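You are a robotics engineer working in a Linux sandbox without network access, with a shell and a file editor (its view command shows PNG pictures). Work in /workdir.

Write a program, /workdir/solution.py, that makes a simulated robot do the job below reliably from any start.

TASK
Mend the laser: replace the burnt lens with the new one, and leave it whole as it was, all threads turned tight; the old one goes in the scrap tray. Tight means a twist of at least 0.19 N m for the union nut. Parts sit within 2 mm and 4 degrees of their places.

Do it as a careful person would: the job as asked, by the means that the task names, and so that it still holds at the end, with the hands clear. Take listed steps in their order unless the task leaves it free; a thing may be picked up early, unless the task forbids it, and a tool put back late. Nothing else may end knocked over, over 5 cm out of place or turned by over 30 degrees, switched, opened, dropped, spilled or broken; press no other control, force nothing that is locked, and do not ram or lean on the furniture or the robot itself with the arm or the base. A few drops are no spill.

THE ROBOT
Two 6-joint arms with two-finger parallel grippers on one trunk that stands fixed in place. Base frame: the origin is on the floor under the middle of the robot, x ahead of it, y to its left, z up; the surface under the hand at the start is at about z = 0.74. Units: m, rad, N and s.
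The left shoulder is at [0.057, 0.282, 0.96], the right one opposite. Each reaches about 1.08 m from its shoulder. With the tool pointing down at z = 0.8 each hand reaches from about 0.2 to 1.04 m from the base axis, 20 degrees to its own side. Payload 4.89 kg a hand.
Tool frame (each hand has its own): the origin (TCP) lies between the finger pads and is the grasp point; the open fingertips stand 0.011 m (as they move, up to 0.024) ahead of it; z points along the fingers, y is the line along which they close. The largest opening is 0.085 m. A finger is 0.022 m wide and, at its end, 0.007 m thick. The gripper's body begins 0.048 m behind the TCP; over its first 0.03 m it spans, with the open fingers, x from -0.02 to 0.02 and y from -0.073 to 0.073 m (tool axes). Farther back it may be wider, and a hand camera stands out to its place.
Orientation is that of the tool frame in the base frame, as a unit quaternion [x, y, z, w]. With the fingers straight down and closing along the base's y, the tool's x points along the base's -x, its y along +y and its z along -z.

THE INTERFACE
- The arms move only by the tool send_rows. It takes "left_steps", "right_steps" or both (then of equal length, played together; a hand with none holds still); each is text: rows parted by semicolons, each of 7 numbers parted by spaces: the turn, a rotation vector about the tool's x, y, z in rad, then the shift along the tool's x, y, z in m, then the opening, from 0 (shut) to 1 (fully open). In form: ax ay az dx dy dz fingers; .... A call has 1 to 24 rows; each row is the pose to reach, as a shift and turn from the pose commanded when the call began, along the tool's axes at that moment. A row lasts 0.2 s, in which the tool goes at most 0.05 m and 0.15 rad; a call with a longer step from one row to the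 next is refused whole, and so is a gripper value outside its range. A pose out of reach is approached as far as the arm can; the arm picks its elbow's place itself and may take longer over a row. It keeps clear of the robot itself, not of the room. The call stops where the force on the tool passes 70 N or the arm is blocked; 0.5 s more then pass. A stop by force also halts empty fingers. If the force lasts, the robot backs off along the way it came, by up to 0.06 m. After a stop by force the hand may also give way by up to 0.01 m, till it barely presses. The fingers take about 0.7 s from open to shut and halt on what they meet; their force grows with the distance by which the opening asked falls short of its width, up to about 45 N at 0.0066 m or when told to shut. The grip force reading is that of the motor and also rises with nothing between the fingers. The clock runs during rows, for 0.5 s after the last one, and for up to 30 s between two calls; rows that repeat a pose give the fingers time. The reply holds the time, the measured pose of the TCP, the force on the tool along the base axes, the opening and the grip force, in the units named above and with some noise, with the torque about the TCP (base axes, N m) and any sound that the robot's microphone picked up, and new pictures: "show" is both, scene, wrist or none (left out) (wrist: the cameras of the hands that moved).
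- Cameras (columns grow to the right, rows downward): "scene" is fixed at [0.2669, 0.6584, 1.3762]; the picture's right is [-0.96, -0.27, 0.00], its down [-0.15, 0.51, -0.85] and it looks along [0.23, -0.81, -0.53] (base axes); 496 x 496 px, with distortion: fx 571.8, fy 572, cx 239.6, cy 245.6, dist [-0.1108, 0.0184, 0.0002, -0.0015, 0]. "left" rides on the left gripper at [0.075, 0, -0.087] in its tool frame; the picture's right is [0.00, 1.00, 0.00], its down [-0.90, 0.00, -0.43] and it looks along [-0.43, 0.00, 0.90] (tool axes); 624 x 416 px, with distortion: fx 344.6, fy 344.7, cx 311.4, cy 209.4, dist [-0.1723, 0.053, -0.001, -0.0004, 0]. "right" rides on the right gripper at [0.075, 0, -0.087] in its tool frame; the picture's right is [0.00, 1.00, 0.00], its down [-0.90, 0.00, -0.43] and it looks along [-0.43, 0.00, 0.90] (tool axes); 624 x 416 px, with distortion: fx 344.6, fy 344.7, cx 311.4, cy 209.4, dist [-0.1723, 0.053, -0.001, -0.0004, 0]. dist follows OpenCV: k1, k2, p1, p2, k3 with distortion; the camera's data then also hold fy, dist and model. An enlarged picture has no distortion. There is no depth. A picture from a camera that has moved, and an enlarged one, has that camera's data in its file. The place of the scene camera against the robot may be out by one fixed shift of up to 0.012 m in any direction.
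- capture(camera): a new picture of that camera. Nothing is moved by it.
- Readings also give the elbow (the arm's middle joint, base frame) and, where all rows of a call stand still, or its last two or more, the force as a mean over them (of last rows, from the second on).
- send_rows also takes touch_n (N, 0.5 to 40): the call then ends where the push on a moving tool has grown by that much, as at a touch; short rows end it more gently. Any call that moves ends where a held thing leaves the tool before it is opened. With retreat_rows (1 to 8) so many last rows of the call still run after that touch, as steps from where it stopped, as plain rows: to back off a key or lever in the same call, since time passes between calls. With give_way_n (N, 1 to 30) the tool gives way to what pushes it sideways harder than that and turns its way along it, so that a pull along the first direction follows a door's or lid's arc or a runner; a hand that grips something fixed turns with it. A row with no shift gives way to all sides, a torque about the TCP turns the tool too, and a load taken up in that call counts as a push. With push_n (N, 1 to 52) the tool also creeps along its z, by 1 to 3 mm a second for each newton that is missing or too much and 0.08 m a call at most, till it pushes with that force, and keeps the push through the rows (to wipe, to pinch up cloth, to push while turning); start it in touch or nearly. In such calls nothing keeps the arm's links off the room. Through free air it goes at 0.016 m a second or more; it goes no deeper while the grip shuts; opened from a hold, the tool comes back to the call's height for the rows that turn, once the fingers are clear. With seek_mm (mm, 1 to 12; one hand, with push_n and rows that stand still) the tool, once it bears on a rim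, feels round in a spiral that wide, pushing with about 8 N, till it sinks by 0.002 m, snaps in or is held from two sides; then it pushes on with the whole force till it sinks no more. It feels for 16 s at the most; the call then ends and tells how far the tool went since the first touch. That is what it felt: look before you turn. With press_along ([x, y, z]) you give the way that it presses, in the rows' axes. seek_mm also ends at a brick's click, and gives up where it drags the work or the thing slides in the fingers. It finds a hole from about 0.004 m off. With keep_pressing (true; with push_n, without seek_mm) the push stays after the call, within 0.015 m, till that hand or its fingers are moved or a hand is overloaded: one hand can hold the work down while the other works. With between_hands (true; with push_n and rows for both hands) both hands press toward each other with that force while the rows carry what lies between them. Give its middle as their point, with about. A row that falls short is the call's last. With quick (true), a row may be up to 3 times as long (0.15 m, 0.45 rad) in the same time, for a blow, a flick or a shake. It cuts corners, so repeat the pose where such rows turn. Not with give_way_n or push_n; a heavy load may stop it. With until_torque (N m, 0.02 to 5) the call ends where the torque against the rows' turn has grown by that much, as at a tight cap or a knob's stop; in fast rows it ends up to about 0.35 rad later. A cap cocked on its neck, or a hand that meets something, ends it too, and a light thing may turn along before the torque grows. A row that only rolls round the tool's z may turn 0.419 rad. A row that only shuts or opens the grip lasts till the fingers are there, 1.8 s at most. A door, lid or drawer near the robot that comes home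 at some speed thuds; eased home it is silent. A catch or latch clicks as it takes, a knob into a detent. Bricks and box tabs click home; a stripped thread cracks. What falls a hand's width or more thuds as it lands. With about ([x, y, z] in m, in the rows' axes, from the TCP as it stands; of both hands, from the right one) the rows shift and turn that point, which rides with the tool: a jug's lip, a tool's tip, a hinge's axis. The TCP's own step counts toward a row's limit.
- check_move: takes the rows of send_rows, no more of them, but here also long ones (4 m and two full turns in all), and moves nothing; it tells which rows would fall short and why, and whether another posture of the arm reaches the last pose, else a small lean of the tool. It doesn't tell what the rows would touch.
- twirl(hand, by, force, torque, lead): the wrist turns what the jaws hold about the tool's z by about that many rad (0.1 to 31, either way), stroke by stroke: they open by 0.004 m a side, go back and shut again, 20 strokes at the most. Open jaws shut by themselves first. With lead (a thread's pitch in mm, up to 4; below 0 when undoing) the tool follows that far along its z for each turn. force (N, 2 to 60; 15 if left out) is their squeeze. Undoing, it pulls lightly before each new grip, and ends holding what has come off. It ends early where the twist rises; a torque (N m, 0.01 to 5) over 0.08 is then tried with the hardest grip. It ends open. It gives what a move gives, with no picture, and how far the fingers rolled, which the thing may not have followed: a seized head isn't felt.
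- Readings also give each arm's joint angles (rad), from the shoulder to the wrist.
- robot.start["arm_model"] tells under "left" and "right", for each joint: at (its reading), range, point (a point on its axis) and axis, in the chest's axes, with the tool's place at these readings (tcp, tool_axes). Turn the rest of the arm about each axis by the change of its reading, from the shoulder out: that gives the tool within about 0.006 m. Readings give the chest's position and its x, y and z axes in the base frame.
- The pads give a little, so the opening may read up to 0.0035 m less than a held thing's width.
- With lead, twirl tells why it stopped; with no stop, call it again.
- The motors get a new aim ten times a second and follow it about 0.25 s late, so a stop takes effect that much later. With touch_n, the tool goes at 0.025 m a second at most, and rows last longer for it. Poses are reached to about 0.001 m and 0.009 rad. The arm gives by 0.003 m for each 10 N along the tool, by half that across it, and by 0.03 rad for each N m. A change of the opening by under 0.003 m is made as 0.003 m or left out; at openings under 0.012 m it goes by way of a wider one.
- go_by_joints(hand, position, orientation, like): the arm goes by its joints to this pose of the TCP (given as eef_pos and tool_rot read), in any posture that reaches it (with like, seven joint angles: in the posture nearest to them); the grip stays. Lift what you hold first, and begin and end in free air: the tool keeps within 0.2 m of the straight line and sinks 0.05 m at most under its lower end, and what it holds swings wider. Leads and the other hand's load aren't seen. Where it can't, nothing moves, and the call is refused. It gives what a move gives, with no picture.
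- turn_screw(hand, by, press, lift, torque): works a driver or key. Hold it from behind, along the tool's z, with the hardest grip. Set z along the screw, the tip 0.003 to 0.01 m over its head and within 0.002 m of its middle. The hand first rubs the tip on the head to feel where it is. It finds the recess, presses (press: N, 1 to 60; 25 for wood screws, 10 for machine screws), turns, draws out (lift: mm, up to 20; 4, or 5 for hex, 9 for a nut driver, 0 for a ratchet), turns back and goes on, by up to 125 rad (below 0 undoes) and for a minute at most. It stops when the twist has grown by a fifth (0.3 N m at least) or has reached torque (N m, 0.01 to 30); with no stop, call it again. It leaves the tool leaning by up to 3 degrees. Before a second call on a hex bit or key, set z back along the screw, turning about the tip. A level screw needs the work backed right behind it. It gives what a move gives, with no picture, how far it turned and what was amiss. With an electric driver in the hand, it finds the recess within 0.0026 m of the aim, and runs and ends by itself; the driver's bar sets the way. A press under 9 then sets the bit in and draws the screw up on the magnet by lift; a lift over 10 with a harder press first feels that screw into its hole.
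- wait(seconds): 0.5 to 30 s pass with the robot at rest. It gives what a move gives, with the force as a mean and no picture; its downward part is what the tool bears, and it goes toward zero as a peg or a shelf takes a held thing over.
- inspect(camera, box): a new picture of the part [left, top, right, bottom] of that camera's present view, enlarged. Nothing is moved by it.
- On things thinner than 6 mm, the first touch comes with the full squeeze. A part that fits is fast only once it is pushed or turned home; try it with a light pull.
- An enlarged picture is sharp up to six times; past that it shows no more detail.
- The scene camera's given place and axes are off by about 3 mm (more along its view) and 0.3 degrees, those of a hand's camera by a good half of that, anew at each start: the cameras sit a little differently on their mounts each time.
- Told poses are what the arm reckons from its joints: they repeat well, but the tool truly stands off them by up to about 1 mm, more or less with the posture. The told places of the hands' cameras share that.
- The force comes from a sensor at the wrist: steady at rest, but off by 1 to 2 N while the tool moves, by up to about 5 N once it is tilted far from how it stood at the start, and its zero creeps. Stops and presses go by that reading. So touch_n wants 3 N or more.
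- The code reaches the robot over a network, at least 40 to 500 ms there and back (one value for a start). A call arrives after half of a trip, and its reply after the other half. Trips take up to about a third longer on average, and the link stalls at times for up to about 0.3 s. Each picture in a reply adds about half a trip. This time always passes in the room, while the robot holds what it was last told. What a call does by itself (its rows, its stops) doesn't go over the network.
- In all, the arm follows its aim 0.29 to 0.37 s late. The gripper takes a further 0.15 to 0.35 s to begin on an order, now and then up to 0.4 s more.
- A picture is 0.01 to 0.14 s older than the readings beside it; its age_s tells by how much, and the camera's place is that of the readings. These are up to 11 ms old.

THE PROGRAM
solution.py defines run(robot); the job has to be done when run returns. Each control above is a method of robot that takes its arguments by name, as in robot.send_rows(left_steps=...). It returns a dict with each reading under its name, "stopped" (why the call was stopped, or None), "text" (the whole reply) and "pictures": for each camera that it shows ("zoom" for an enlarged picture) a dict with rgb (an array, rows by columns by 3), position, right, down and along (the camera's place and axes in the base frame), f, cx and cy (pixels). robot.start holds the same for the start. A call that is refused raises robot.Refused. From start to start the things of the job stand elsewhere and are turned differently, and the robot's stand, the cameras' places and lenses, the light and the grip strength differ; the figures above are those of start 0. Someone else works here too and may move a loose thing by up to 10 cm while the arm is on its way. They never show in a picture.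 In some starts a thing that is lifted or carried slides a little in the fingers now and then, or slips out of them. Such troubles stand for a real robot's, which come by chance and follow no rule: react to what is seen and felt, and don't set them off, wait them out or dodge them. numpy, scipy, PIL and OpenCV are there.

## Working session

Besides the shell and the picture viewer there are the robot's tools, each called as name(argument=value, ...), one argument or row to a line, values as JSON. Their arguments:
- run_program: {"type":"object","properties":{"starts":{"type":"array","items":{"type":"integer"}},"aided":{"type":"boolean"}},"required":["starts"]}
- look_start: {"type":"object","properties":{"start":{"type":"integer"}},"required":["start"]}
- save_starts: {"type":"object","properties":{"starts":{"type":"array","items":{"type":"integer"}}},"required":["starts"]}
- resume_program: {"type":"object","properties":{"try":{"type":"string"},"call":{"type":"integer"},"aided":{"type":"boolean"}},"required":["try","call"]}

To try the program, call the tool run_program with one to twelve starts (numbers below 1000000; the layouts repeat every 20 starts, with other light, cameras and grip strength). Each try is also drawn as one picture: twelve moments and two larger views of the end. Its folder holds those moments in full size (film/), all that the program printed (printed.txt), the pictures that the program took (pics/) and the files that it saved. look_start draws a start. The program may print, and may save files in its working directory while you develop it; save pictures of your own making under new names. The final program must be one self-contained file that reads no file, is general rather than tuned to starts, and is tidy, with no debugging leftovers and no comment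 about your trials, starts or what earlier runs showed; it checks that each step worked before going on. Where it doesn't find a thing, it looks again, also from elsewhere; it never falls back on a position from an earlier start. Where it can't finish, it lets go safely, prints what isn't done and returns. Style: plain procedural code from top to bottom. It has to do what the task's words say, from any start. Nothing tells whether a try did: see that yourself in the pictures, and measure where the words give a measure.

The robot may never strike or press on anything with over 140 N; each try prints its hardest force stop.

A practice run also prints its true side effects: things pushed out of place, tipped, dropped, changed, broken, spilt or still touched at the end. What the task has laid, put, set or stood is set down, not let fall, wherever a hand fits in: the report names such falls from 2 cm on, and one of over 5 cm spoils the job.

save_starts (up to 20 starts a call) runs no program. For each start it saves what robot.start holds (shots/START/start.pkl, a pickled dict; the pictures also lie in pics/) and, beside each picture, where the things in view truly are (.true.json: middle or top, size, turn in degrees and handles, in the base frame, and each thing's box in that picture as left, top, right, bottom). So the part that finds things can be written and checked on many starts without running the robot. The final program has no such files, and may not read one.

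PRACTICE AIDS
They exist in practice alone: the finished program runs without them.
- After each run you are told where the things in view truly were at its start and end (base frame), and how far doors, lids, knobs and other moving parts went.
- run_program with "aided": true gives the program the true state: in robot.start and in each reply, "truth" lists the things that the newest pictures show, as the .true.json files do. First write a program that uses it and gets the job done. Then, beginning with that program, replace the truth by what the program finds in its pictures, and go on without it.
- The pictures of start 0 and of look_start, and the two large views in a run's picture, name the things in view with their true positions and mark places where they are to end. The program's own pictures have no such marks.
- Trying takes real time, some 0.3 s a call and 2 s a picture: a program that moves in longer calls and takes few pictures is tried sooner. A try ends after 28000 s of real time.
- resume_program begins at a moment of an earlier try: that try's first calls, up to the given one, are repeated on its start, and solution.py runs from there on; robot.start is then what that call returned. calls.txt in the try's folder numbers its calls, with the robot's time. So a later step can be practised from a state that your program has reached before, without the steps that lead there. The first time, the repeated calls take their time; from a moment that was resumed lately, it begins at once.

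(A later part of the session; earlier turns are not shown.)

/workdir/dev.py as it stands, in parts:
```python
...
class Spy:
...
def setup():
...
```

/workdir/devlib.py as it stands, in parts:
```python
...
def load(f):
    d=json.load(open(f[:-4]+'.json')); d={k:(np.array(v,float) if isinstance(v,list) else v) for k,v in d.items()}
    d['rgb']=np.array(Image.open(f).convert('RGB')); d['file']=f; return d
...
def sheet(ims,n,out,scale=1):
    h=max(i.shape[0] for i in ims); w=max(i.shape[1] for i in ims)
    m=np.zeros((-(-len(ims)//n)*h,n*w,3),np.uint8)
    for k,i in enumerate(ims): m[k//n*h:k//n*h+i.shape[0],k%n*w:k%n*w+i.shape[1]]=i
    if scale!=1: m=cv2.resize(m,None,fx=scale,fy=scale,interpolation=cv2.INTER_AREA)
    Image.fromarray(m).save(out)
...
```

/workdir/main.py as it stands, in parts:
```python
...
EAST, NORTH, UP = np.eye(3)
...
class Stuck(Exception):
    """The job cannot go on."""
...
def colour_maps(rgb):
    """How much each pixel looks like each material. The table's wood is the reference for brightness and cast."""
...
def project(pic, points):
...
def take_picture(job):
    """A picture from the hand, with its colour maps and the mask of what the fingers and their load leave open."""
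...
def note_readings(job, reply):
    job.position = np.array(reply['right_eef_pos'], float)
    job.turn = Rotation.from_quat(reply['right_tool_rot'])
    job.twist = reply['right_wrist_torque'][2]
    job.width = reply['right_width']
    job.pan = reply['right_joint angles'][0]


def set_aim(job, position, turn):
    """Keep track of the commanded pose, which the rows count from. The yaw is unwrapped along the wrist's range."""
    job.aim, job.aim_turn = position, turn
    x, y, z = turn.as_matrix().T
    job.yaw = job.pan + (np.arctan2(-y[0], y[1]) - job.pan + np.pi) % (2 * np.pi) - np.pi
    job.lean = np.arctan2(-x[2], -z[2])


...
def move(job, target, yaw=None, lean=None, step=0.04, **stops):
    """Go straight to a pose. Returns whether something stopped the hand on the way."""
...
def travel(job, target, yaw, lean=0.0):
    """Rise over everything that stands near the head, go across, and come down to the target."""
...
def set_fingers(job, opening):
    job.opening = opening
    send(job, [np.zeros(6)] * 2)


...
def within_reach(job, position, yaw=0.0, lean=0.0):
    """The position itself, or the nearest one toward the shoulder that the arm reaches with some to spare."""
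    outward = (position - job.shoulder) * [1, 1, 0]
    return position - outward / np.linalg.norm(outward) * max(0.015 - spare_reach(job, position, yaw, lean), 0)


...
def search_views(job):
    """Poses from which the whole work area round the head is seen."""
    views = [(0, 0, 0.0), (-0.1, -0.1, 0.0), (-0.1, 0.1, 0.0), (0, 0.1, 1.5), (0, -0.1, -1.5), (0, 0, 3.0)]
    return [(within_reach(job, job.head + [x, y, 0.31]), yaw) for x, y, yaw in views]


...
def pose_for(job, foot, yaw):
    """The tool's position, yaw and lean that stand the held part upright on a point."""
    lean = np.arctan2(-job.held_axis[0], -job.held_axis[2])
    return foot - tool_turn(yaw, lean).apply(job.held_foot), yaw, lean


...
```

```bash
cd /workdir && cp main.py v/main_v2.py
python3 -c "
import json
for o in json.load(open('shots/0/pics/000_right.true.json'))['things'][:4]: print(o)
"; pip list 2>/dev/null | wc -l; nproc
cat > drop.py <<'E'
"""experiment: drop the stack while carrying it, then take pictures of the scatter"""
import sys,os,pickle,numpy as np
sys.path.insert(0,'/workdir')
import dev, main as M
from main import UP
class Done(Exception): pass
def run(robot):
    start=int(os.getcwd().split('start')[-1]); rng=np.random.default_rng(start)
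    dev.setup(); full={}
    old=dev.Spy.truth
    def truth(s,r):
        old(s,r); t=r.get('truth') or []
        if isinstance(t,dict): t=t.get('things',[])
        for o in t:
            if o['name'] in dev.NAMES and 'centre' in o: full[o['name']]=o
    dev.Spy.truth=truth
    sd=M.set_down
    def set_down(job,foot,yaw):
        if job.held!='stack': return sd(job,foot,yaw)
        p,_,_=M.pose_for(job,foot+0.02*UP,yaw); mode=start%3
        if mode==2:
            M.move(job,[*p[:2],job.aim[2]]); goal=p; k=int(rng.integers(1,3))
        else: goal=np.array([*p[:2],job.aim[2]]); k=int(rng.integers(2,5))
        d=job.aim_turn.inv().apply(goal-job.aim); n=5
        rows=['0 0 0 %f %f %f %f'%(*(d*(i+1)/n),0 if i<k-1 else 0.0485/0.085) for i in range(n)]
        job.held=None; job.opening=0.0485
        r=job.robot.send_rows(right_steps=';'.join(rows)); M.note_readings(job,r); M.set_aim(job,job.position,job.turn)
        job.robot.wait(seconds=3); M.set_fingers(job,0.085); job.head_top=0.9
        for v in M.search_views(job)[:4]: M.travel(job,*v); M.take_picture(job)
        done=[]
        for n in ('seal ring','powder ring','inner cone','outer cone'):
            c=np.array(full[n]['centre'])
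            if any(np.linalg.norm((c-q)[:2])<0.02 for q in done): continue
            done.append(c)
            for y in (0,1.5):
                M.travel(job,M.within_reach(job,np.array([c[0],c[1],0.90])),y); M.take_picture(job)
        pickle.dump(full,open('full.pkl','wb'))
        raise M.Stuck('experiment over')
    M.set_down=set_down
    M.run(dev.Spy(robot)); job=dev.S['job']
    pickle.dump(dict(pics=dev.S['pics'],job={k:v for k,v in vars(job).items() if k!='robot'}),open('dump.pkl','wb'))
E
cat > solution.py <<'E'
import sys
sys.path.insert(0,'/workdir')
from drop import run
E
```

```text
{'name': 'new lens', 'centre': [0.573, 0.05, 0.748], 'size': [0.044, 0.044, 0.016], 'yaw': 166.0, 'tilt': 0, 'foot_top_z': [0.74, 0.756], 'box': [466, 134, 500, 168]}
{'name': 'outer cone', 'centre': [0.48, 0.065, 0.876], 'size': [0.044, 0.044, 0.034], 'yaw': -90.0, 'tilt': 0, 'foot_top_z': [0.859, 0.893], 'box': [554, 74, 594, 116]}
{'name': 'union nut', 'centre': [0.48, 0.065, 0.839], 'size': [0.058, 0.058, 0.071], 'yaw': -90.0, 'tilt': 0, 'foot_top_z': [0.804, 0.875], 'box': [506, 58, 601, 127]}
{'name': 'scrap tray', 'top': [0.536, -0.076, 0.744], 'size': [0.112, 0.092], 'yaw': 117.0}
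0
2
```

run_program(
  starts=[1000,1001,1002,1003,1004,1005,1006,1008,1009],
  aided=true,
)

```text
start 1000: the program ran to its end; ended at 181 s after 105 calls; force stops 0; side effects: none; picture: runs/020_start1000/film.png
truly, at the start (base frame, m): new lens middle [0.573, 0.05, 0.748], turned 166.0 degrees; outer cone middle [0.48, 0.065, 0.876], turned -90.0 degrees; union nut middle [0.48, 0.065, 0.839], turned -90.0 degrees; scrap tray top [0.536, -0.076, 0.744], turned 117.0 degrees; black sample mount middle [0.5, -0.2, 0.75], turned -90.0 degrees; sample box left back ear middle [0.549, -0.289, 0.741], turned to 0.0 degrees (shut 90.0, open 0.0); nozzle tip middle [0.405, 0.312, 0.756], turned 90.0 degrees; sample box left side middle [0.453, -0.289, 0.741], turned to 0.0 degrees (shut 90.0, open 0.0); green sample mount middle [0.39, -0.2, 0.75], turned -90.0 degrees; scrap tray middle [0.536, -0.076, 0.752], turned -63.0 degrees; nozzle tip middle [0.405, 0.362, 0.756], turned 90.0 degrees; nozzle tip middle [0.355, 0.312, 0.756], turned 90.0 degrees; sample box left lid wing middle [0.643, -0.298, 0.741], turned to 0.0 degrees (shut 90.0, open 0.0); blue tray middle [0.555, 0.408, 0.757], turned -90.0 degrees; nozzle tip middle [0.355, 0.362, 0.756], turned 90.0 degrees; sample box left front ear middle [0.356, -0.289, 0.741], turned to 0.0 degrees (shut 90.0, open 0.0)
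truly, at the end (base frame, m): new lens middle [0.573, 0.05, 0.748], turned 166.0 degrees; seal ring middle [0.525, 0.218, 0.759], turned 61.0 degrees; powder ring middle [0.524, 0.217, 0.748], turned 66.0 degrees; inner cone middle [0.538, 0.275, 0.759], turned 48.0 degrees; outer cone middle [0.54, 0.282, 0.755], turned 52.0 degrees; union nut middle [0.37, 0.043, 0.775], turned -6.0 degrees; burnt lens middle [0.48, 0.064, 0.823], turned -90.0 degrees; scrap tray top [0.536, -0.076, 0.744], turned 117.0 degrees; nozzle tip middle [0.405, 0.312, 0.756], turned 90.0 degrees; blue tray middle [0.555, 0.408, 0.757], turned -90.0 degrees; nozzle tip middle [0.405, 0.362, 0.756], turned 90.0 degrees; nozzle tip middle [0.355, 0.312, 0.756], turned 90.0 degrees; nozzle tip middle [0.355, 0.362, 0.756], turned 90.0 degrees; nozzle tip middle [0.305, 0.312, 0.756], turned 90.0 degrees; nozzle tip middle [0.305, 0.362, 0.756], turned 90.0 degrees; head leaflet middle [0.73, 0.038, 0.873], turned -89.0 degrees
truly, parts that move: sample box left back ear turns from 90 (shut) to 0 (open) degrees: 0 at the start, 0 to 0 on the way, 0 at the end; sample box left side turns from 90 (shut) to 0 (open) degrees: 0 at the start, 0 to 0 on the way, 0 at the end; sample box left lid wing turns from 90 (shut) to 0 (open) degrees: 0 at the start, 0 to 0 on the way, 0 at the end; sample box left front ear turns from 90 (shut) to 0 (open) degrees: 0 at the start, 0 to 0 on the way, 0 at the end; sample box back wall turns from 90 (shut) to 0 (open) degrees: -0 at the start, -0 to -0 on the way, -0 at the end; sample box lid turns from 90 (shut) to 0 (open) degrees: 0 at the start, 0 to 0 on the way, 0 at the end
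Not finished: experiment over

start 1001: the program ran to its end; ended at 164 s after 98 calls; force stops 0; side effects: none; picture: runs/020_start1001/film.png
truly, at the start (base frame, m): new lens middle [0.489, 0.155, 0.748], turned 68.0 degrees; outer cone middle [0.53, 0.015, 0.876], turned -90.0 degrees; union nut middle [0.53, 0.015, 0.839], turned -90.0 degrees; scrap tray top [0.599, -0.12, 0.744], turned 104.0 degrees; nozzle tip middle [0.455, 0.262, 0.756], turned 90.0 degrees; nozzle tip middle [0.405, 0.262, 0.756], turned 90.0 degrees; nozzle tip middle [0.455, 0.312, 0.756], turned 90.0 degrees; black sample mount middle [0.55, -0.25, 0.75], turned -90.0 degrees; nozzle tip middle [0.405, 0.312, 0.756], turned 90.0 degrees; green sample mount middle [0.44, -0.25, 0.75], turned -90.0 degrees; nozzle tip middle [0.355, 0.262, 0.756], turned 90.0 degrees; blue tray middle [0.605, 0.358, 0.757], turned -90.0 degrees; sample box left side middle [0.503, -0.339, 0.741], turned to 0.0 degrees (shut 90.0, open 0.0); nozzle tip middle [0.355, 0.312, 0.756], turned 90.0 degrees; sample box left back ear middle [0.599, -0.339, 0.741], turned to 0.0 degrees (shut 90.0, open 0.0); sample box left front ear middle [0.406, -0.339, 0.741], turned to 0.0 degrees (shut 90.0, open 0.0)
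truly, at the end (base frame, m): new lens middle [0.489, 0.155, 0.748], turned 68.0 degrees; seal ring middle [0.429, 0.017, 0.747], turned -102.0 degrees; powder ring middle [0.429, 0.018, 0.758], turned -102.0 degrees; inner cone middle [0.429, 0.018, 0.78], turned -101.0 degrees; outer cone middle [0.43, 0.019, 0.789], turned -102.0 degrees; union nut middle [0.646, 0.024, 0.775], turned 40.0 degrees; burnt lens middle [0.53, 0.015, 0.823], turned -90.0 degrees; scrap tray top [0.599, -0.12, 0.744], turned 104.0 degrees; scrap tray middle [0.599, -0.12, 0.752], turned -76.0 degrees; nozzle tip middle [0.405, 0.262, 0.756], turned 90.0 degrees; nozzle tip middle [0.455, 0.262, 0.756], turned 90.0 degrees; nozzle tip middle [0.355, 0.262, 0.756], turned 90.0 degrees; black sample mount middle [0.55, -0.25, 0.75], turned -90.0 degrees; nozzle tip middle [0.405, 0.312, 0.756], turned 90.0 degrees; nozzle tip middle [0.455, 0.312, 0.756], turned 90.0 degrees; nozzle tip middle [0.355, 0.312, 0.756], turned 90.0 degrees
truly, parts that move: sample box left side turns from 90 (shut) to 0 (open) degrees: 0 at the start, 0 to 0 on the way, 0 at the end; sample box left back ear turns from 90 (shut) to 0 (open) degrees: 0 at the start, 0 to 0 on the way, 0 at the end; sample box left front ear turns from 90 (shut) to 0 (open) degrees: 0 at the start, 0 to 0 on the way, 0 at the end; sample box left lid wing turns from 90 (shut) to 0 (open) degrees: 0 at the start, 0 to 0 on the way, 0 at the end
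Not finished: experiment over

start 1002: the program ran to its end; ended at 206 s after 121 calls; force stops 0; side effects: none; picture: runs/020_start1002/film.png
truly, at the start (base frame, m): new lens middle [0.418, 0.096, 0.748], turned -71.0 degrees; inner cone middle [0.43, -0.035, 0.867], turned -90.0 degrees; outer cone middle [0.43, -0.035, 0.876], turned -90.0 degrees; union nut middle [0.43, -0.035, 0.839], turned -90.0 degrees; scrap tray top [0.5, -0.183, 0.744], turned 65.0 degrees; box leaflet middle [0.819, -0.5, 0.873], turned -90.0 degrees; sample box left lid wing middle [0.593, -0.398, 0.741], turned to 0.0 degrees (shut 90.0, open 0.0); sample box lid flap middle [0.677, -0.5, 0.741], turned to 0.0 degrees (shut 90.0, open 0.0); sample box lid middle [0.591, -0.5, 0.741], turned to 0.0 degrees (shut 90.0, open 0.0); head leaflet middle [0.723, -0.049, 0.873], turned -96.0 degrees; sample box right lid wing middle [0.593, -0.602, 0.741], turned to 0.0 degrees (shut 90.0, open 0.0); blue tray middle [0.505, 0.308, 0.757], turned -90.0 degrees; nozzle tip middle [0.355, 0.212, 0.756], turned 90.0 degrees; black sample mount middle [0.45, -0.3, 0.75], turned -90.0 degrees; nozzle tip middle [0.355, 0.262, 0.756], turned 90.0 degrees; nozzle tip middle [0.305, 0.212, 0.756], turned 90.0 degrees
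truly, at the end (base frame, m): new lens middle [0.418, 0.096, 0.748], turned -71.0 degrees; seal ring middle [0.501, -0.038, 0.747], turned -106.0 degrees; powder ring middle [0.553, -0.035, 0.748], turned -78.0 degrees; inner cone middle [0.595, -0.03, 0.762], turned -84.0 degrees; outer cone middle [0.615, -0.035, 0.756], turned -91.0 degrees; union nut middle [0.319, -0.023, 0.775], turned -10.0 degrees; burnt lens middle [0.43, -0.034, 0.823], turned -90.0 degrees; scrap tray top [0.5, -0.183, 0.744], turned 65.0 degrees; head leaflet middle [0.724, -0.049, 0.873], turned -96.0 degrees; scrap tray middle [0.5, -0.183, 0.752], turned -115.0 degrees; black sample mount middle [0.45, -0.3, 0.75], turned -90.0 degrees; nozzle tip middle [0.355, 0.212, 0.756], turned 90.0 degrees; blue tray middle [0.505, 0.308, 0.757], turned -90.0 degrees; nozzle tip middle [0.355, 0.262, 0.756], turned 90.0 degrees; nozzle tip middle [0.305, 0.212, 0.756], turned 90.0 degrees
truly, parts that move: sample box left lid wing turns from 90 (shut) to 0 (open) degrees: 0 at the start, 0 to 0 on the way, 0 at the end; sample box lid flap turns from 90 (shut) to 0 (open) degrees: 0 at the start, 0 to 0 on the way, 0 at the end; sample box lid turns from 90 (shut) to 0 (open) degrees: 0 at the start, 0 to 0 on the way, 0 at the end; sample box right lid wing turns from 90 (shut) to 0 (open) degrees: 0 at the start, 0 to 0 on the way, 0 at the end; sample box left side turns from 90 (shut) to 0 (open) degrees: 0 at the start, 0 to 0 on the way, 0 at the end; sample box left front ear turns from 90 (shut) to 0 (open) degrees: 0 at the start, 0 to 0 on the way, 0 at the end; sample box left back ear turns from 90 (shut) to 0 (open) degrees: 0 at the start, 0 to 0 on the way, 0 at the end
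Not finished: experiment over

start 1003: the program ran to its end; ended at 206 s after 113 calls; force stops 0; side effects: none; picture: runs/020_start1003/film.png
truly, at the start (base frame, m): new lens middle [0.638, 0.118, 0.748], turned 112.0 degrees; outer cone middle [0.53, 0.065, 0.876], turned -90.0 degrees; union nut middle [0.53, 0.065, 0.839], turned -90.0 degrees; scrap tray top [0.637, -0.054, 0.744], turned 107.0 degrees; black sample mount middle [0.55, -0.2, 0.75], turned -90.0 degrees; green sample mount middle [0.44, -0.2, 0.75], turned -90.0 degrees; scrap tray middle [0.637, -0.054, 0.752], turned -73.0 degrees; sample box left side middle [0.503, -0.289, 0.741], turned to 0.0 degrees (shut 90.0, open 0.0); sample box left back ear middle [0.599, -0.289, 0.741], turned to 0.0 degrees (shut 90.0, open 0.0); blue tray middle [0.605, 0.408, 0.757], turned -90.0 degrees; sample box left front ear middle [0.406, -0.289, 0.741], turned to 0.0 degrees (shut 90.0, open 0.0); nozzle tip middle [0.455, 0.362, 0.756], turned 90.0 degrees; nozzle tip middle [0.455, 0.312, 0.756], turned 90.0 degrees; sample box left lid wing middle [0.693, -0.298, 0.741], turned to 0.0 degrees (shut 90.0, open 0.0); nozzle tip middle [0.405, 0.362, 0.756], turned 90.0 degrees; nozzle tip middle [0.405, 0.312, 0.756], turned 90.0 degrees
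truly, at the end (base frame, m): new lens middle [0.638, 0.118, 0.748], turned 112.0 degrees; seal ring middle [0.483, 0.143, 0.759], turned -173.0 degrees; powder ring middle [0.483, 0.143, 0.748], turned -177.0 degrees; inner cone middle [0.484, 0.193, 0.754], turned 155.0 degrees; outer cone middle [0.481, 0.291, 0.755], turned -99.0 degrees; union nut middle [0.419, 0.041, 0.775], turned -11.0 degrees; scrap tray top [0.637, -0.054, 0.744], turned 107.0 degrees; nozzle tip middle [0.453, 0.314, 0.756], turned 90.0 degrees; nozzle tip middle [0.455, 0.362, 0.756], turned 90.0 degrees; nozzle tip middle [0.405, 0.312, 0.756], turned 90.0 degrees; nozzle tip middle [0.405, 0.362, 0.756], turned 90.0 degrees; nozzle tip middle [0.355, 0.312, 0.756], turned 90.0 degrees; nozzle tip middle [0.355, 0.362, 0.756], turned 90.0 degrees; blue tray middle [0.606, 0.408, 0.757], turned -90.0 degrees; scrap tray middle [0.637, -0.054, 0.752], turned -73.0 degrees; head leaflet middle [0.844, 0.093, 0.873], turned -94.0 degrees
truly, parts that move: sample box left side turns from 90 (shut) to 0 (open) degrees: 0 at the start, 0 to 0 on the way, 0 at the end; sample box left back ear turns from 90 (shut) to 0 (open) degrees: 0 at the start, 0 to 0 on the way, 0 at the end; sample box left front ear turns from 90 (shut) to 0 (open) degrees: 0 at the start, 0 to 0 on the way, 0 at the end; sample box left lid wing turns from 90 (shut) to 0 (open) degrees: 0 at the start, 0 to 0 on the way, 0 at the end
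Not finished: experiment over

start 1004: the program ran to its end; ended at 187 s after 98 calls; force stops 0; side effects: none; picture: runs/020_start1004/film.png
truly, at the start (base frame, m): new lens middle [0.414, 0.016, 0.748], turned 164.0 degrees; outer cone middle [0.48, -0.085, 0.876], turned -90.0 degrees; union nut middle [0.48, -0.085, 0.839], turned -90.0 degrees; scrap tray top [0.612, -0.166, 0.744], turned 62.0 degrees; blue tray middle [0.555, 0.258, 0.757], turned -90.0 degrees; sample box left back ear middle [0.549, -0.439, 0.741], turned to 0.0 degrees (shut 90.0, open 0.0); sample box left lid wing middle [0.643, -0.448, 0.741], turned to 0.0 degrees (shut 90.0, open 0.0); black sample mount middle [0.5, -0.35, 0.75], turned -90.0 degrees; sample box back wall middle [0.55, -0.55, 0.741], turned to -0.0 degrees (shut 90.0, open 0.0); sample box lid middle [0.641, -0.55, 0.741], turned to 0.0 degrees (shut 90.0, open 0.0); sample box left side middle [0.453, -0.439, 0.741], turned to 0.0 degrees (shut 90.0, open 0.0); nozzle tip middle [0.405, 0.162, 0.756], turned 90.0 degrees; nozzle tip middle [0.405, 0.212, 0.756], turned 90.0 degrees; sample box middle [0.454, -0.55, 0.741], turned -90.0 degrees; sample box lid flap middle [0.727, -0.55, 0.741], turned to 0.0 degrees (shut 90.0, open 0.0); box leaflet middle [0.869, -0.55, 0.873], turned -90.0 degrees
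truly, at the end (base frame, m): new lens middle [0.414, 0.016, 0.748], turned 164.0 degrees; seal ring middle [0.534, 0.048, 0.747], turned -89.0 degrees; powder ring middle [0.534, 0.048, 0.758], turned -89.0 degrees; inner cone middle [0.534, 0.049, 0.78], turned -88.0 degrees; outer cone middle [0.534, 0.049, 0.789], turned -88.0 degrees; union nut middle [0.355, -0.09, 0.775], turned -7.0 degrees; burnt lens middle [0.48, -0.084, 0.823], turned -90.0 degrees; scrap tray top [0.612, -0.166, 0.744], turned 62.0 degrees; nozzle tip middle [0.405, 0.162, 0.756], turned 90.0 degrees; nozzle tip middle [0.405, 0.212, 0.756], turned 90.0 degrees; nozzle tip middle [0.355, 0.162, 0.756], turned 90.0 degrees; blue tray middle [0.555, 0.258, 0.757], turned -90.0 degrees; scrap tray middle [0.612, -0.166, 0.752], turned -118.0 degrees; nozzle tip middle [0.355, 0.212, 0.756], turned 90.0 degrees; nozzle tip middle [0.305, 0.162, 0.756], turned 90.0 degrees; head leaflet middle [0.804, -0.106, 0.873], turned -92.0 degrees
truly, parts that move: sample box left back ear turns from 90 (shut) to 0 (open) degrees: 0 at the start, 0 to 0 on the way, 0 at the end; sample box left lid wing turns from 90 (shut) to 0 (open) degrees: 0 at the start, 0 to 0 on the way, 0 at the end; sample box back wall turns from 90 (shut) to 0 (open) degrees: -0 at the start, -0 to -0 on the way, -0 at the end; sample box lid turns from 90 (shut) to 0 (open) degrees: 0 at the start, 0 to 0 on the way, 0 at the end; sample box left side turns from 90 (shut) to 0 (open) degrees: 0 at the start, 0 to 0 on the way, 0 at the end; sample box lid flap turns from 90 (shut) to 0 (open) degrees: 0 at the start, 0 to 0 on the way, 0 at the end; sample box right lid wing turns from 90 (shut) to 0 (open) degrees: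 0 at the start, 0 to 0 on the way, 0 at the end; sample box right back ear turns from 90 (shut) to 0 (open) degrees: 0 at the start, 0 to 0 on the way, 0 at the end
Not finished: experiment over

start 1005: the program ran to its end; ended at 174 s after 97 calls; force stops 0; side effects: none; picture: runs/020_start1005/film.png
truly, at the start (base frame, m): new lens middle [0.342, -0.055, 0.748], turned -134.0 degrees; outer cone middle [0.43, 0.065, 0.876], turned -90.0 degrees; union nut middle [0.43, 0.065, 0.839], turned -90.0 degrees; scrap tray top [0.502, -0.073, 0.744], turned 81.0 degrees; nozzle tip middle [0.355, 0.312, 0.756], turned 90.0 degrees; blue tray middle [0.505, 0.408, 0.757], turned -90.0 degrees; head leaflet middle [0.704, 0.057, 0.873], turned -98.0 degrees; nozzle tip middle [0.355, 0.362, 0.756], turned 90.0 degrees; sample box left lid wing middle [0.593, -0.298, 0.741], turned to 0.0 degrees (shut 90.0, open 0.0); scrap tray middle [0.502, -0.073, 0.752], turned -99.0 degrees; black sample mount middle [0.45, -0.2, 0.75], turned -90.0 degrees; sample box left back ear middle [0.499, -0.289, 0.741], turned to 0.0 degrees (shut 90.0, open 0.0); nozzle tip middle [0.305, 0.312, 0.756], turned 90.0 degrees; nozzle tip middle [0.305, 0.362, 0.756], turned 90.0 degrees; box leaflet middle [0.819, -0.4, 0.873], turned -90.0 degrees; nozzle tip middle [0.255, 0.312, 0.756], turned 90.0 degrees
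truly, at the end (base frame, m): new lens middle [0.342, -0.055, 0.748], turned -134.0 degrees; seal ring middle [0.595, 0.081, 0.747], turned -65.0 degrees; powder ring middle [0.596, 0.081, 0.758], turned -64.0 degrees; inner cone middle [0.596, 0.082, 0.78], turned -65.0 degrees; outer cone middle [0.597, 0.082, 0.789], turned -65.0 degrees; union nut middle [0.321, 0.092, 0.775], turned -5.0 degrees; burnt lens middle [0.43, 0.066, 0.823], turned -90.0 degrees; scrap tray top [0.502, -0.073, 0.744], turned 81.0 degrees; head leaflet middle [0.712, 0.057, 0.873], turned -99.0 degrees; scrap tray middle [0.502, -0.073, 0.752], turned -99.0 degrees; black sample mount middle [0.45, -0.2, 0.75], turned -90.0 degrees; nozzle tip middle [0.355, 0.312, 0.756], turned 90.0 degrees; blue tray middle [0.505, 0.408, 0.757], turned -90.0 degrees; nozzle tip middle [0.355, 0.362, 0.756], turned 90.0 degrees; nozzle tip middle [0.305, 0.312, 0.756], turned 90.0 degrees; green sample mount middle [0.34, -0.2, 0.75], turned -90.0 degrees
truly, parts that move: sample box left lid wing turns from 90 (shut) to 0 (open) degrees: 0 at the start, 0 to 0 on the way, 0 at the end; sample box left back ear turns from 90 (shut) to 0 (open) degrees: 0 at the start, 0 to 0 on the way, 0 at the end; sample box lid turns from 90 (shut) to 0 (open) degrees: 0 at the start, 0 to 0 on the way, 0 at the end; sample box left side turns from 90 (shut) to 0 (open) degrees: 0 at the start, 0 to 0 on the way, 0 at the end; sample box left front ear turns from 90 (shut) to 0 (open) degrees: 0 at the start, 0 to 0 on the way, 0 at the end
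Not finished: experiment over

start 1006: the program ran to its end; ended at 181 s after 113 calls; force stops 0; side effects: none; picture: runs/020_start1006/film.png
truly, at the start (base frame, m): new lens middle [0.639, 0.133, 0.748], turned -102.0 degrees; outer cone middle [0.53, 0.065, 0.876], turned -90.0 degrees; union nut middle [0.53, 0.065, 0.839], turned -90.0 degrees; scrap tray top [0.51, -0.074, 0.744], turned 80.0 degrees; nozzle tip middle [0.455, 0.312, 0.756], turned 90.0 degrees; blue tray middle [0.605, 0.408, 0.757], turned -90.0 degrees; nozzle tip middle [0.455, 0.362, 0.756], turned 90.0 degrees; black sample mount middle [0.55, -0.2, 0.75], turned -90.0 degrees; nozzle tip middle [0.405, 0.312, 0.756], turned 90.0 degrees; nozzle tip middle [0.405, 0.362, 0.756], turned 90.0 degrees; green sample mount middle [0.44, -0.2, 0.75], turned -90.0 degrees; scrap tray middle [0.51, -0.074, 0.752], turned -100.0 degrees; sample box left side middle [0.503, -0.289, 0.741], turned to 0.0 degrees (shut 90.0, open 0.0); nozzle tip middle [0.355, 0.312, 0.756], turned 90.0 degrees; sample box left back ear middle [0.599, -0.289, 0.741], turned to 0.0 degrees (shut 90.0, open 0.0); nozzle tip middle [0.355, 0.362, 0.756], turned 90.0 degrees
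truly, at the end (base frame, m): new lens middle [0.639, 0.133, 0.748], turned -102.0 degrees; seal ring middle [0.618, 0.046, 0.747], turned -91.0 degrees; powder ring middle [0.619, 0.045, 0.758], turned -91.0 degrees; inner cone middle [0.698, 0.047, 0.759], turned -89.0 degrees; outer cone middle [0.729, 0.045, 0.755], turned -92.0 degrees; union nut middle [0.418, 0.061, 0.775], turned -11.0 degrees; burnt lens middle [0.53, 0.065, 0.823], turned -90.0 degrees; scrap tray top [0.51, -0.074, 0.744], turned 80.0 degrees; head leaflet middle [0.85, 0.054, 0.873], turned -75.0 degrees; scrap tray middle [0.51, -0.074, 0.752], turned -100.0 degrees; black sample mount middle [0.55, -0.2, 0.75], turned -90.0 degrees; sample box left lid wing middle [0.693, -0.298, 0.741], turned to 0.0 degrees (shut 90.0, open 0.0); nozzle tip middle [0.455, 0.362, 0.756], turned 90.0 degrees; sample box left back ear middle [0.599, -0.289, 0.741], turned to 0.0 degrees (shut 90.0, open 0.0); nozzle tip middle [0.405, 0.362, 0.756], turned 90.0 degrees; nozzle tip middle [0.355, 0.362, 0.756], turned 90.0 degrees
truly, parts that move: sample box left side turns from 90 (shut) to 0 (open) degrees: 0 at the start, 0 to 0 on the way, 0 at the end; sample box left back ear turns from 90 (shut) to 0 (open) degrees: 0 at the start, 0 to 0 on the way, 0 at the end; sample box left front ear turns from 90 (shut) to 0 (open) degrees: 0 at the start, 0 to 0 on the way, 0 at the end; sample box left lid wing turns from 90 (shut) to 0 (open) degrees: 0 at the start, 0 to 0 on the way, 0 at the end
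Not finished: experiment over

start 1008: the program ran to its end; ended at 184 s after 105 calls; force stops 0; side effects: none; picture: runs/020_start1008/film.png
truly, at the start (base frame, m): new lens middle [0.464, 0.175, 0.748], turned 11.0 degrees; inner cone middle [0.43, 0.015, 0.867], turned -90.0 degrees; outer cone middle [0.43, 0.015, 0.876], turned -90.0 degrees; union nut middle [0.43, 0.015, 0.839], turned -90.0 degrees; scrap tray top [0.534, -0.134, 0.744], turned 65.0 degrees; scrap tray middle [0.534, -0.134, 0.752], turned -115.0 degrees; blue tray middle [0.505, 0.358, 0.757], turned -90.0 degrees; black sample mount middle [0.45, -0.25, 0.75], turned -90.0 degrees; head leaflet middle [0.75, 0.024, 0.873], turned -95.0 degrees; sample box left back ear middle [0.499, -0.339, 0.741], turned to 0.0 degrees (shut 90.0, open 0.0); sample box left lid wing middle [0.593, -0.348, 0.741], turned to 0.0 degrees (shut 90.0, open 0.0); nozzle tip middle [0.355, 0.312, 0.756], turned 90.0 degrees; nozzle tip middle [0.355, 0.262, 0.756], turned 90.0 degrees; green sample mount middle [0.34, -0.25, 0.75], turned -90.0 degrees
truly, at the end (base frame, m): new lens middle [0.464, 0.175, 0.748], turned 11.0 degrees; seal ring middle [0.361, 0.012, 0.747], turned -90.0 degrees; powder ring middle [0.36, 0.012, 0.758], turned -90.0 degrees; inner cone middle [0.341, 0.085, 0.759], turned 123.0 degrees; outer cone middle [0.339, 0.093, 0.755], turned 122.0 degrees; union nut middle [0.546, 0.01, 0.775], turned 41.0 degrees; burnt lens middle [0.43, 0.015, 0.823], turned -90.0 degrees; scrap tray top [0.534, -0.134, 0.744], turned 65.0 degrees; nozzle tip middle [0.355, 0.262, 0.756], turned 90.0 degrees; nozzle tip middle [0.305, 0.262, 0.756],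 turned 90.0 degrees; nozzle tip middle [0.255, 0.262, 0.756], turned 90.0 degrees; nozzle tip middle [0.355, 0.312, 0.756], turned 90.0 degrees; nozzle tip middle [0.305, 0.312, 0.756], turned 90.0 degrees; nozzle tip middle [0.255, 0.312, 0.756], turned 90.0 degrees; scrap tray middle [0.534, -0.134, 0.752], turned -115.0 degrees; blue tray middle [0.505, 0.358, 0.757], turned -90.0 degrees
truly, parts that move: sample box left back ear turns from 90 (shut) to 0 (open) degrees: 0 at the start, 0 to 0 on the way, 0 at the end; sample box left lid wing turns from 90 (shut) to 0 (open) degrees: 0 at the start, 0 to 0 on the way, 0 at the end; sample box left side turns from 90 (shut) to 0 (open) degrees: 0 at the start, 0 to 0 on the way, 0 at the end; sample box left front ear turns from 90 (shut) to 0 (open) degrees: 0 at the start, 0 to 0 on the way, 0 at the end
Not finished: experiment over

start 1009: the program ran to its end; ended at 171 s after 97 calls; force stops 0; side effects: none; picture: runs/020_start1009/film.png
truly, at the start (base frame, m): new lens middle [0.354, 0.062, 0.748], turned -9.0 degrees; outer cone middle [0.48, 0.065, 0.876], turned -90.0 degrees; union nut middle [0.48, 0.065, 0.839], turned -90.0 degrees; scrap tray top [0.553, -0.07, 0.744], turned 73.0 degrees; nozzle tip middle [0.405, 0.312, 0.756], turned 90.0 degrees; black sample mount middle [0.5, -0.2, 0.75], turned -90.0 degrees; nozzle tip middle [0.405, 0.362, 0.756], turned 90.0 degrees; nozzle tip middle [0.355, 0.312, 0.756], turned 90.0 degrees; scrap tray middle [0.553, -0.07, 0.752], turned -107.0 degrees; blue tray middle [0.555, 0.408, 0.757], turned -90.0 degrees; nozzle tip middle [0.355, 0.362, 0.756], turned 90.0 degrees; green sample mount middle [0.39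, -0.2, 0.75], turned -90.0 degrees; sample box left back ear middle [0.549, -0.289, 0.741], turned to 0.0 degrees (shut 90.0, open 0.0); nozzle tip middle [0.305, 0.312, 0.756], turned 90.0 degrees; sample box left side middle [0.453, -0.289, 0.741], turned to 0.0 degrees (shut 90.0, open 0.0); nozzle tip middle [0.305, 0.362, 0.756], turned 90.0 degrees
truly, at the end (base frame, m): new lens middle [0.354, 0.062, 0.748], turned -9.0 degrees; seal ring middle [0.442, 0.161, 0.747], turned -90.0 degrees; powder ring middle [0.442, 0.161, 0.758], turned -90.0 degrees; inner cone middle [0.442, 0.16, 0.78], turned -90.0 degrees; outer cone middle [0.441, 0.16, 0.789], turned -90.0 degrees; union nut middle [0.595, 0.06, 0.775], turned 40.0 degrees; burnt lens middle [0.48, 0.064, 0.823], turned -90.0 degrees; scrap tray top [0.553, -0.07, 0.744], turned 73.0 degrees; nozzle tip middle [0.405, 0.312, 0.756], turned 90.0 degrees; nozzle tip middle [0.355, 0.312, 0.756], turned 90.0 degrees; nozzle tip middle [0.305, 0.312, 0.756], turned 90.0 degrees; nozzle tip middle [0.405, 0.362, 0.756], turned 90.0 degrees; nozzle tip middle [0.355, 0.362, 0.756], turned 90.0 degrees; nozzle tip middle [0.305, 0.362, 0.756], turned 90.0 degrees; scrap tray middle [0.553, -0.07, 0.752], turned -107.0 degrees; blue tray middle [0.555, 0.408, 0.757], turned -90.0 degrees
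truly, parts that move: sample box left back ear turns from 90 (shut) to 0 (open) degrees: 0 at the start, 0 to 0 on the way, 0 at the end; sample box left side turns from 90 (shut) to 0 (open) degrees: 0 at the start, 0 to 0 on the way, 0 at the end; sample box left lid wing turns from 90 (shut) to 0 (open) degrees: 0 at the start, 0 to 0 on the way, 0 at the end; sample box left front ear turns from 90 (shut) to 0 (open) degrees: 0 at the start, 0 to 0 on the way, 0 at the end
Not finished: experiment over
```

```bash
cd /workdir && python3 - <<'E'
import pickle,glob
from devlib import *
ims=[]
for d in sorted(glob.glob('runs/020_*')):
    T=pickle.load(open(d+'/full.pkl','rb')); D=pickle.load(open(d+'/dump.pkl','rb'))
    print(d[-4:],*[(n[:5],T[n]['tilt'],int(T[n]['yaw'])) for n in ('seal ring','powder ring','inner cone','outer cone')],len(D['pics']))
    if d[-4:] in('1000','1002','1003','1006','1008'):
        ps=D['pics']; k=[i for i,p in enumerate(ps) if p['position'][2]<0.91 and p['held'] is None and i>10]
        for i in k[::2][:2]:
            ims.append(load(d+'/pics/%03d_right.png'%ps[i]['n'])['rgb'][40:360,100:520])
sheet(ims,4,'a.png')
E
```

```text
1000 ('seal ', 180, 61) ('powde', 180, 66) ('inner', 121, 48) ('outer', 121, 52) 18Traceback (most recent call last):
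  File "<stdin>", line 10, in <module>
  File "/workdir/devlib.py", line 4, in load
    d=json.load(open(f[:-4]+'.json')); d={k:(np.array(v,float) if isinstance(v,list) else v) for k,v in d.items()}
                ~~~~^^^^^^^^^^^^^^^^
FileNotFoundError: [Errno 2] No such file or directory: 'runs/020_start1000/pics/093_right.json'
```

View /workdir/a.png

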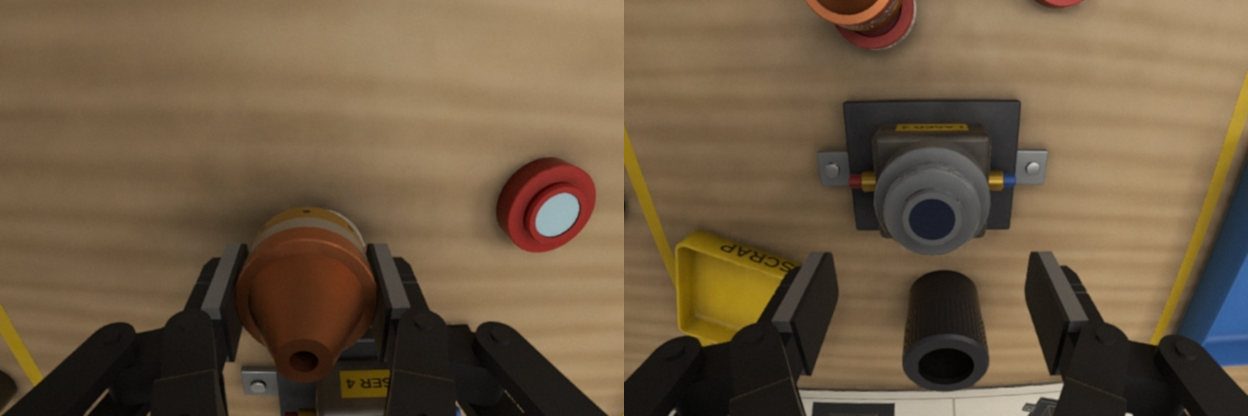

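```bash
cd /workdir && cat >> devlib.py <<'E'
def runpics(d):
    D=pickle.load(open(d+'/dump.pkl','rb')); fs=sorted(glob.glob(d+'/pics/*_right.png'))[1:]
    assert len(fs)==len(D['pics']),(len(fs),len(D['pics']))
    for f,p in zip(fs,D['pics']): p['file']=f
    return D
E
python3 - <<'E'
import pickle,glob
from devlib import *
ims=[]
for d in sorted(glob.glob('runs/020_*')):
    T=pickle.load(open(d+'/full.pkl','rb')); D=runpics(d)
    print(d[-4:],*[(n[:5],T[n]['tilt'],int(T[n]['yaw'])) for n in ('seal ring','powder ring','inner cone','outer cone')],len(D['pics']))
    if d[-4:] in('1000','1002','1003','1006','1008'):
        ps=D['pics']; k=list(range(14,len(ps)))
        for i in k[::2][:3]:
            ims.append(load(ps[i]['file'])['rgb'][0:300,110:510])
sheet(ims,4,'a.png')
E
```

```text
1000 ('seal ', 180, 61) ('powde', 180, 66) ('inner', 121, 48) ('outer', 121, 52) 18
1001 ('seal ', 0, -102) ('powde', 0, -102) ('inner', 0, -101) ('outer', 0, -102) 16
1002 ('seal ', 0, -106) ('powde', 180, -78) ('inner', 89, -84) ('outer', 117, -91) 22
1003 ('seal ', 180, -173) ('powde', 180, -177) ('inner', 125, 155) ('outer', 122, -99) 20
1004 ('seal ', 0, -89) ('powde', 0, -89) ('inner', 0, -88) ('outer', 0, -88) 16
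1005 ('seal ', 0, -65) ('powde', 0, -64) ('inner', 0, -65) ('outer', 0, -65) 16
1006 ('seal ', 0, -91) ('powde', 0, -91) ('inner', 102, -89) ('outer', 121, -92) 20
1008 ('seal ', 0, -90) ('powde', 0, -90) ('inner', 121, 123) ('outer', 121, 122) 18
1009 ('seal ', 0, -90) ('powde', 0, -90) ('inner', 0, -90) ('outer', 0, -90) 16
```

View /workdir/a.png

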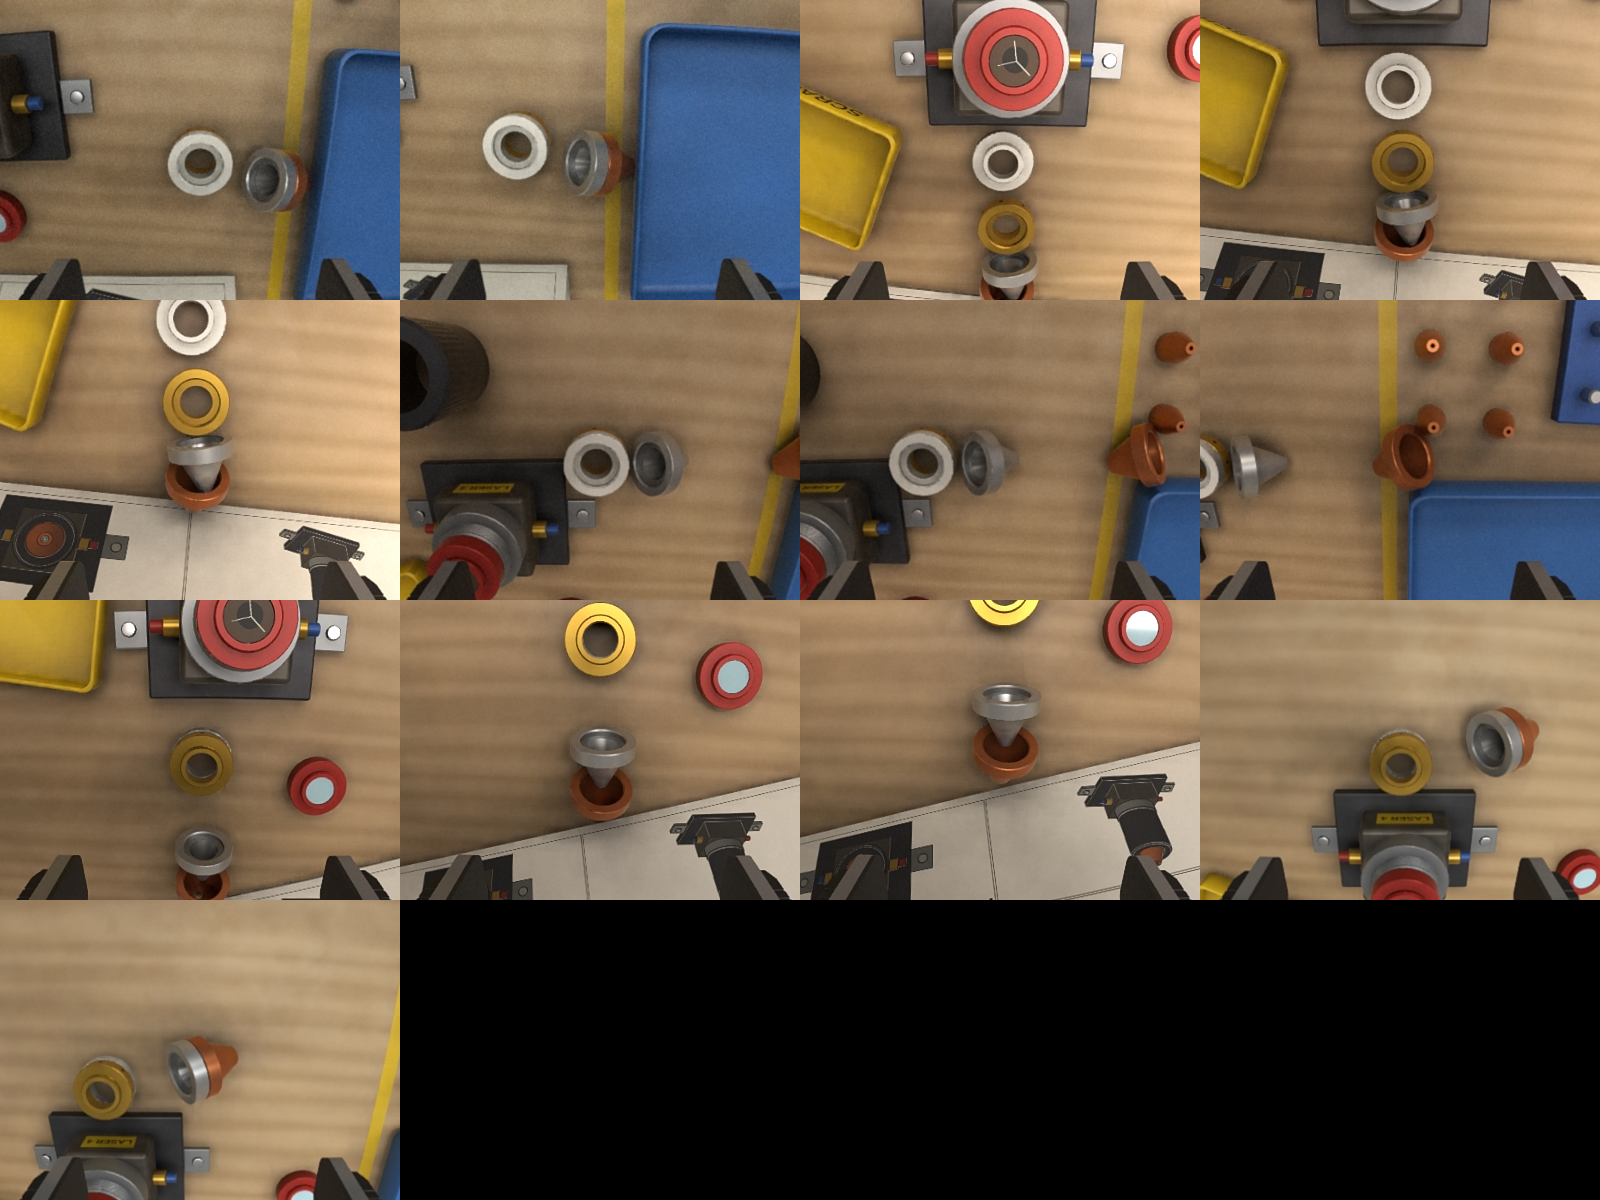

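```bash
cd /workdir
cat >> devlib.py <<'E'
def ready(p):
    """picture as the program has it"""
    import main as M
    from scipy.spatial.transform import Rotation as R
    q=load(p['file']); q['position']=q['position']+R.from_quat(p['quat']).apply(p['cam']); q.update(M.colour_maps(q['rgb']))
    half=p['width']/2-0.004; t=R.from_quat(p['quat'])
    (l,top),(r,_)=M.project(q,p['position']+t.apply([[0.016,-half,0.024],[0.016,half,0.024]]))
    q['open']=np.ones(q['rgb'].shape[:2],np.float32); q['open'][int(top):,:int(l)]=q['open'][int(top):,int(r):]=0
    q['tcp']=p['position']; return q
def crop(pic,c,half=0.036,size=300):
    import main as M
    uv=M.project(pic,np.array([c]))[0]; k=size/2/(half*pic['f']/((c-pic['position'])@pic['along']))
    A=np.array([[k,0,size/2-k*uv[0]],[0,k,size/2-k*uv[1]]])
    return cv2.warpAffine(pic['rgb'],A,(size,size),flags=cv2.INTER_CUBIC),A
E
python3 - <<'E'
import pickle,glob
from devlib import *
import main as M
ims=[];hs=[]
for s,n in ((1002,'seal ring'),(1003,'seal ring'),(1002,'powder ring'),(1008,'powder ring'),(1003,'inner cone'),(1003,'outer cone')):
    d='runs/020_start%d'%s;T=pickle.load(open(d+'/full.pkl','rb')); D=runpics(d); c=np.array(T[n]['centre'])
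    ps=sorted(D['pics'][14:],key=lambda p:np.linalg.norm(p['position'][:2]-c[:2]))[:2]
    for k,p in enumerate(ps): (ims if k==0 else hs).append(crop(ready(p),c,0.032,266)[0])
sheet(ims+hs,6,'a.png')
E
```

```text
(no output)
```

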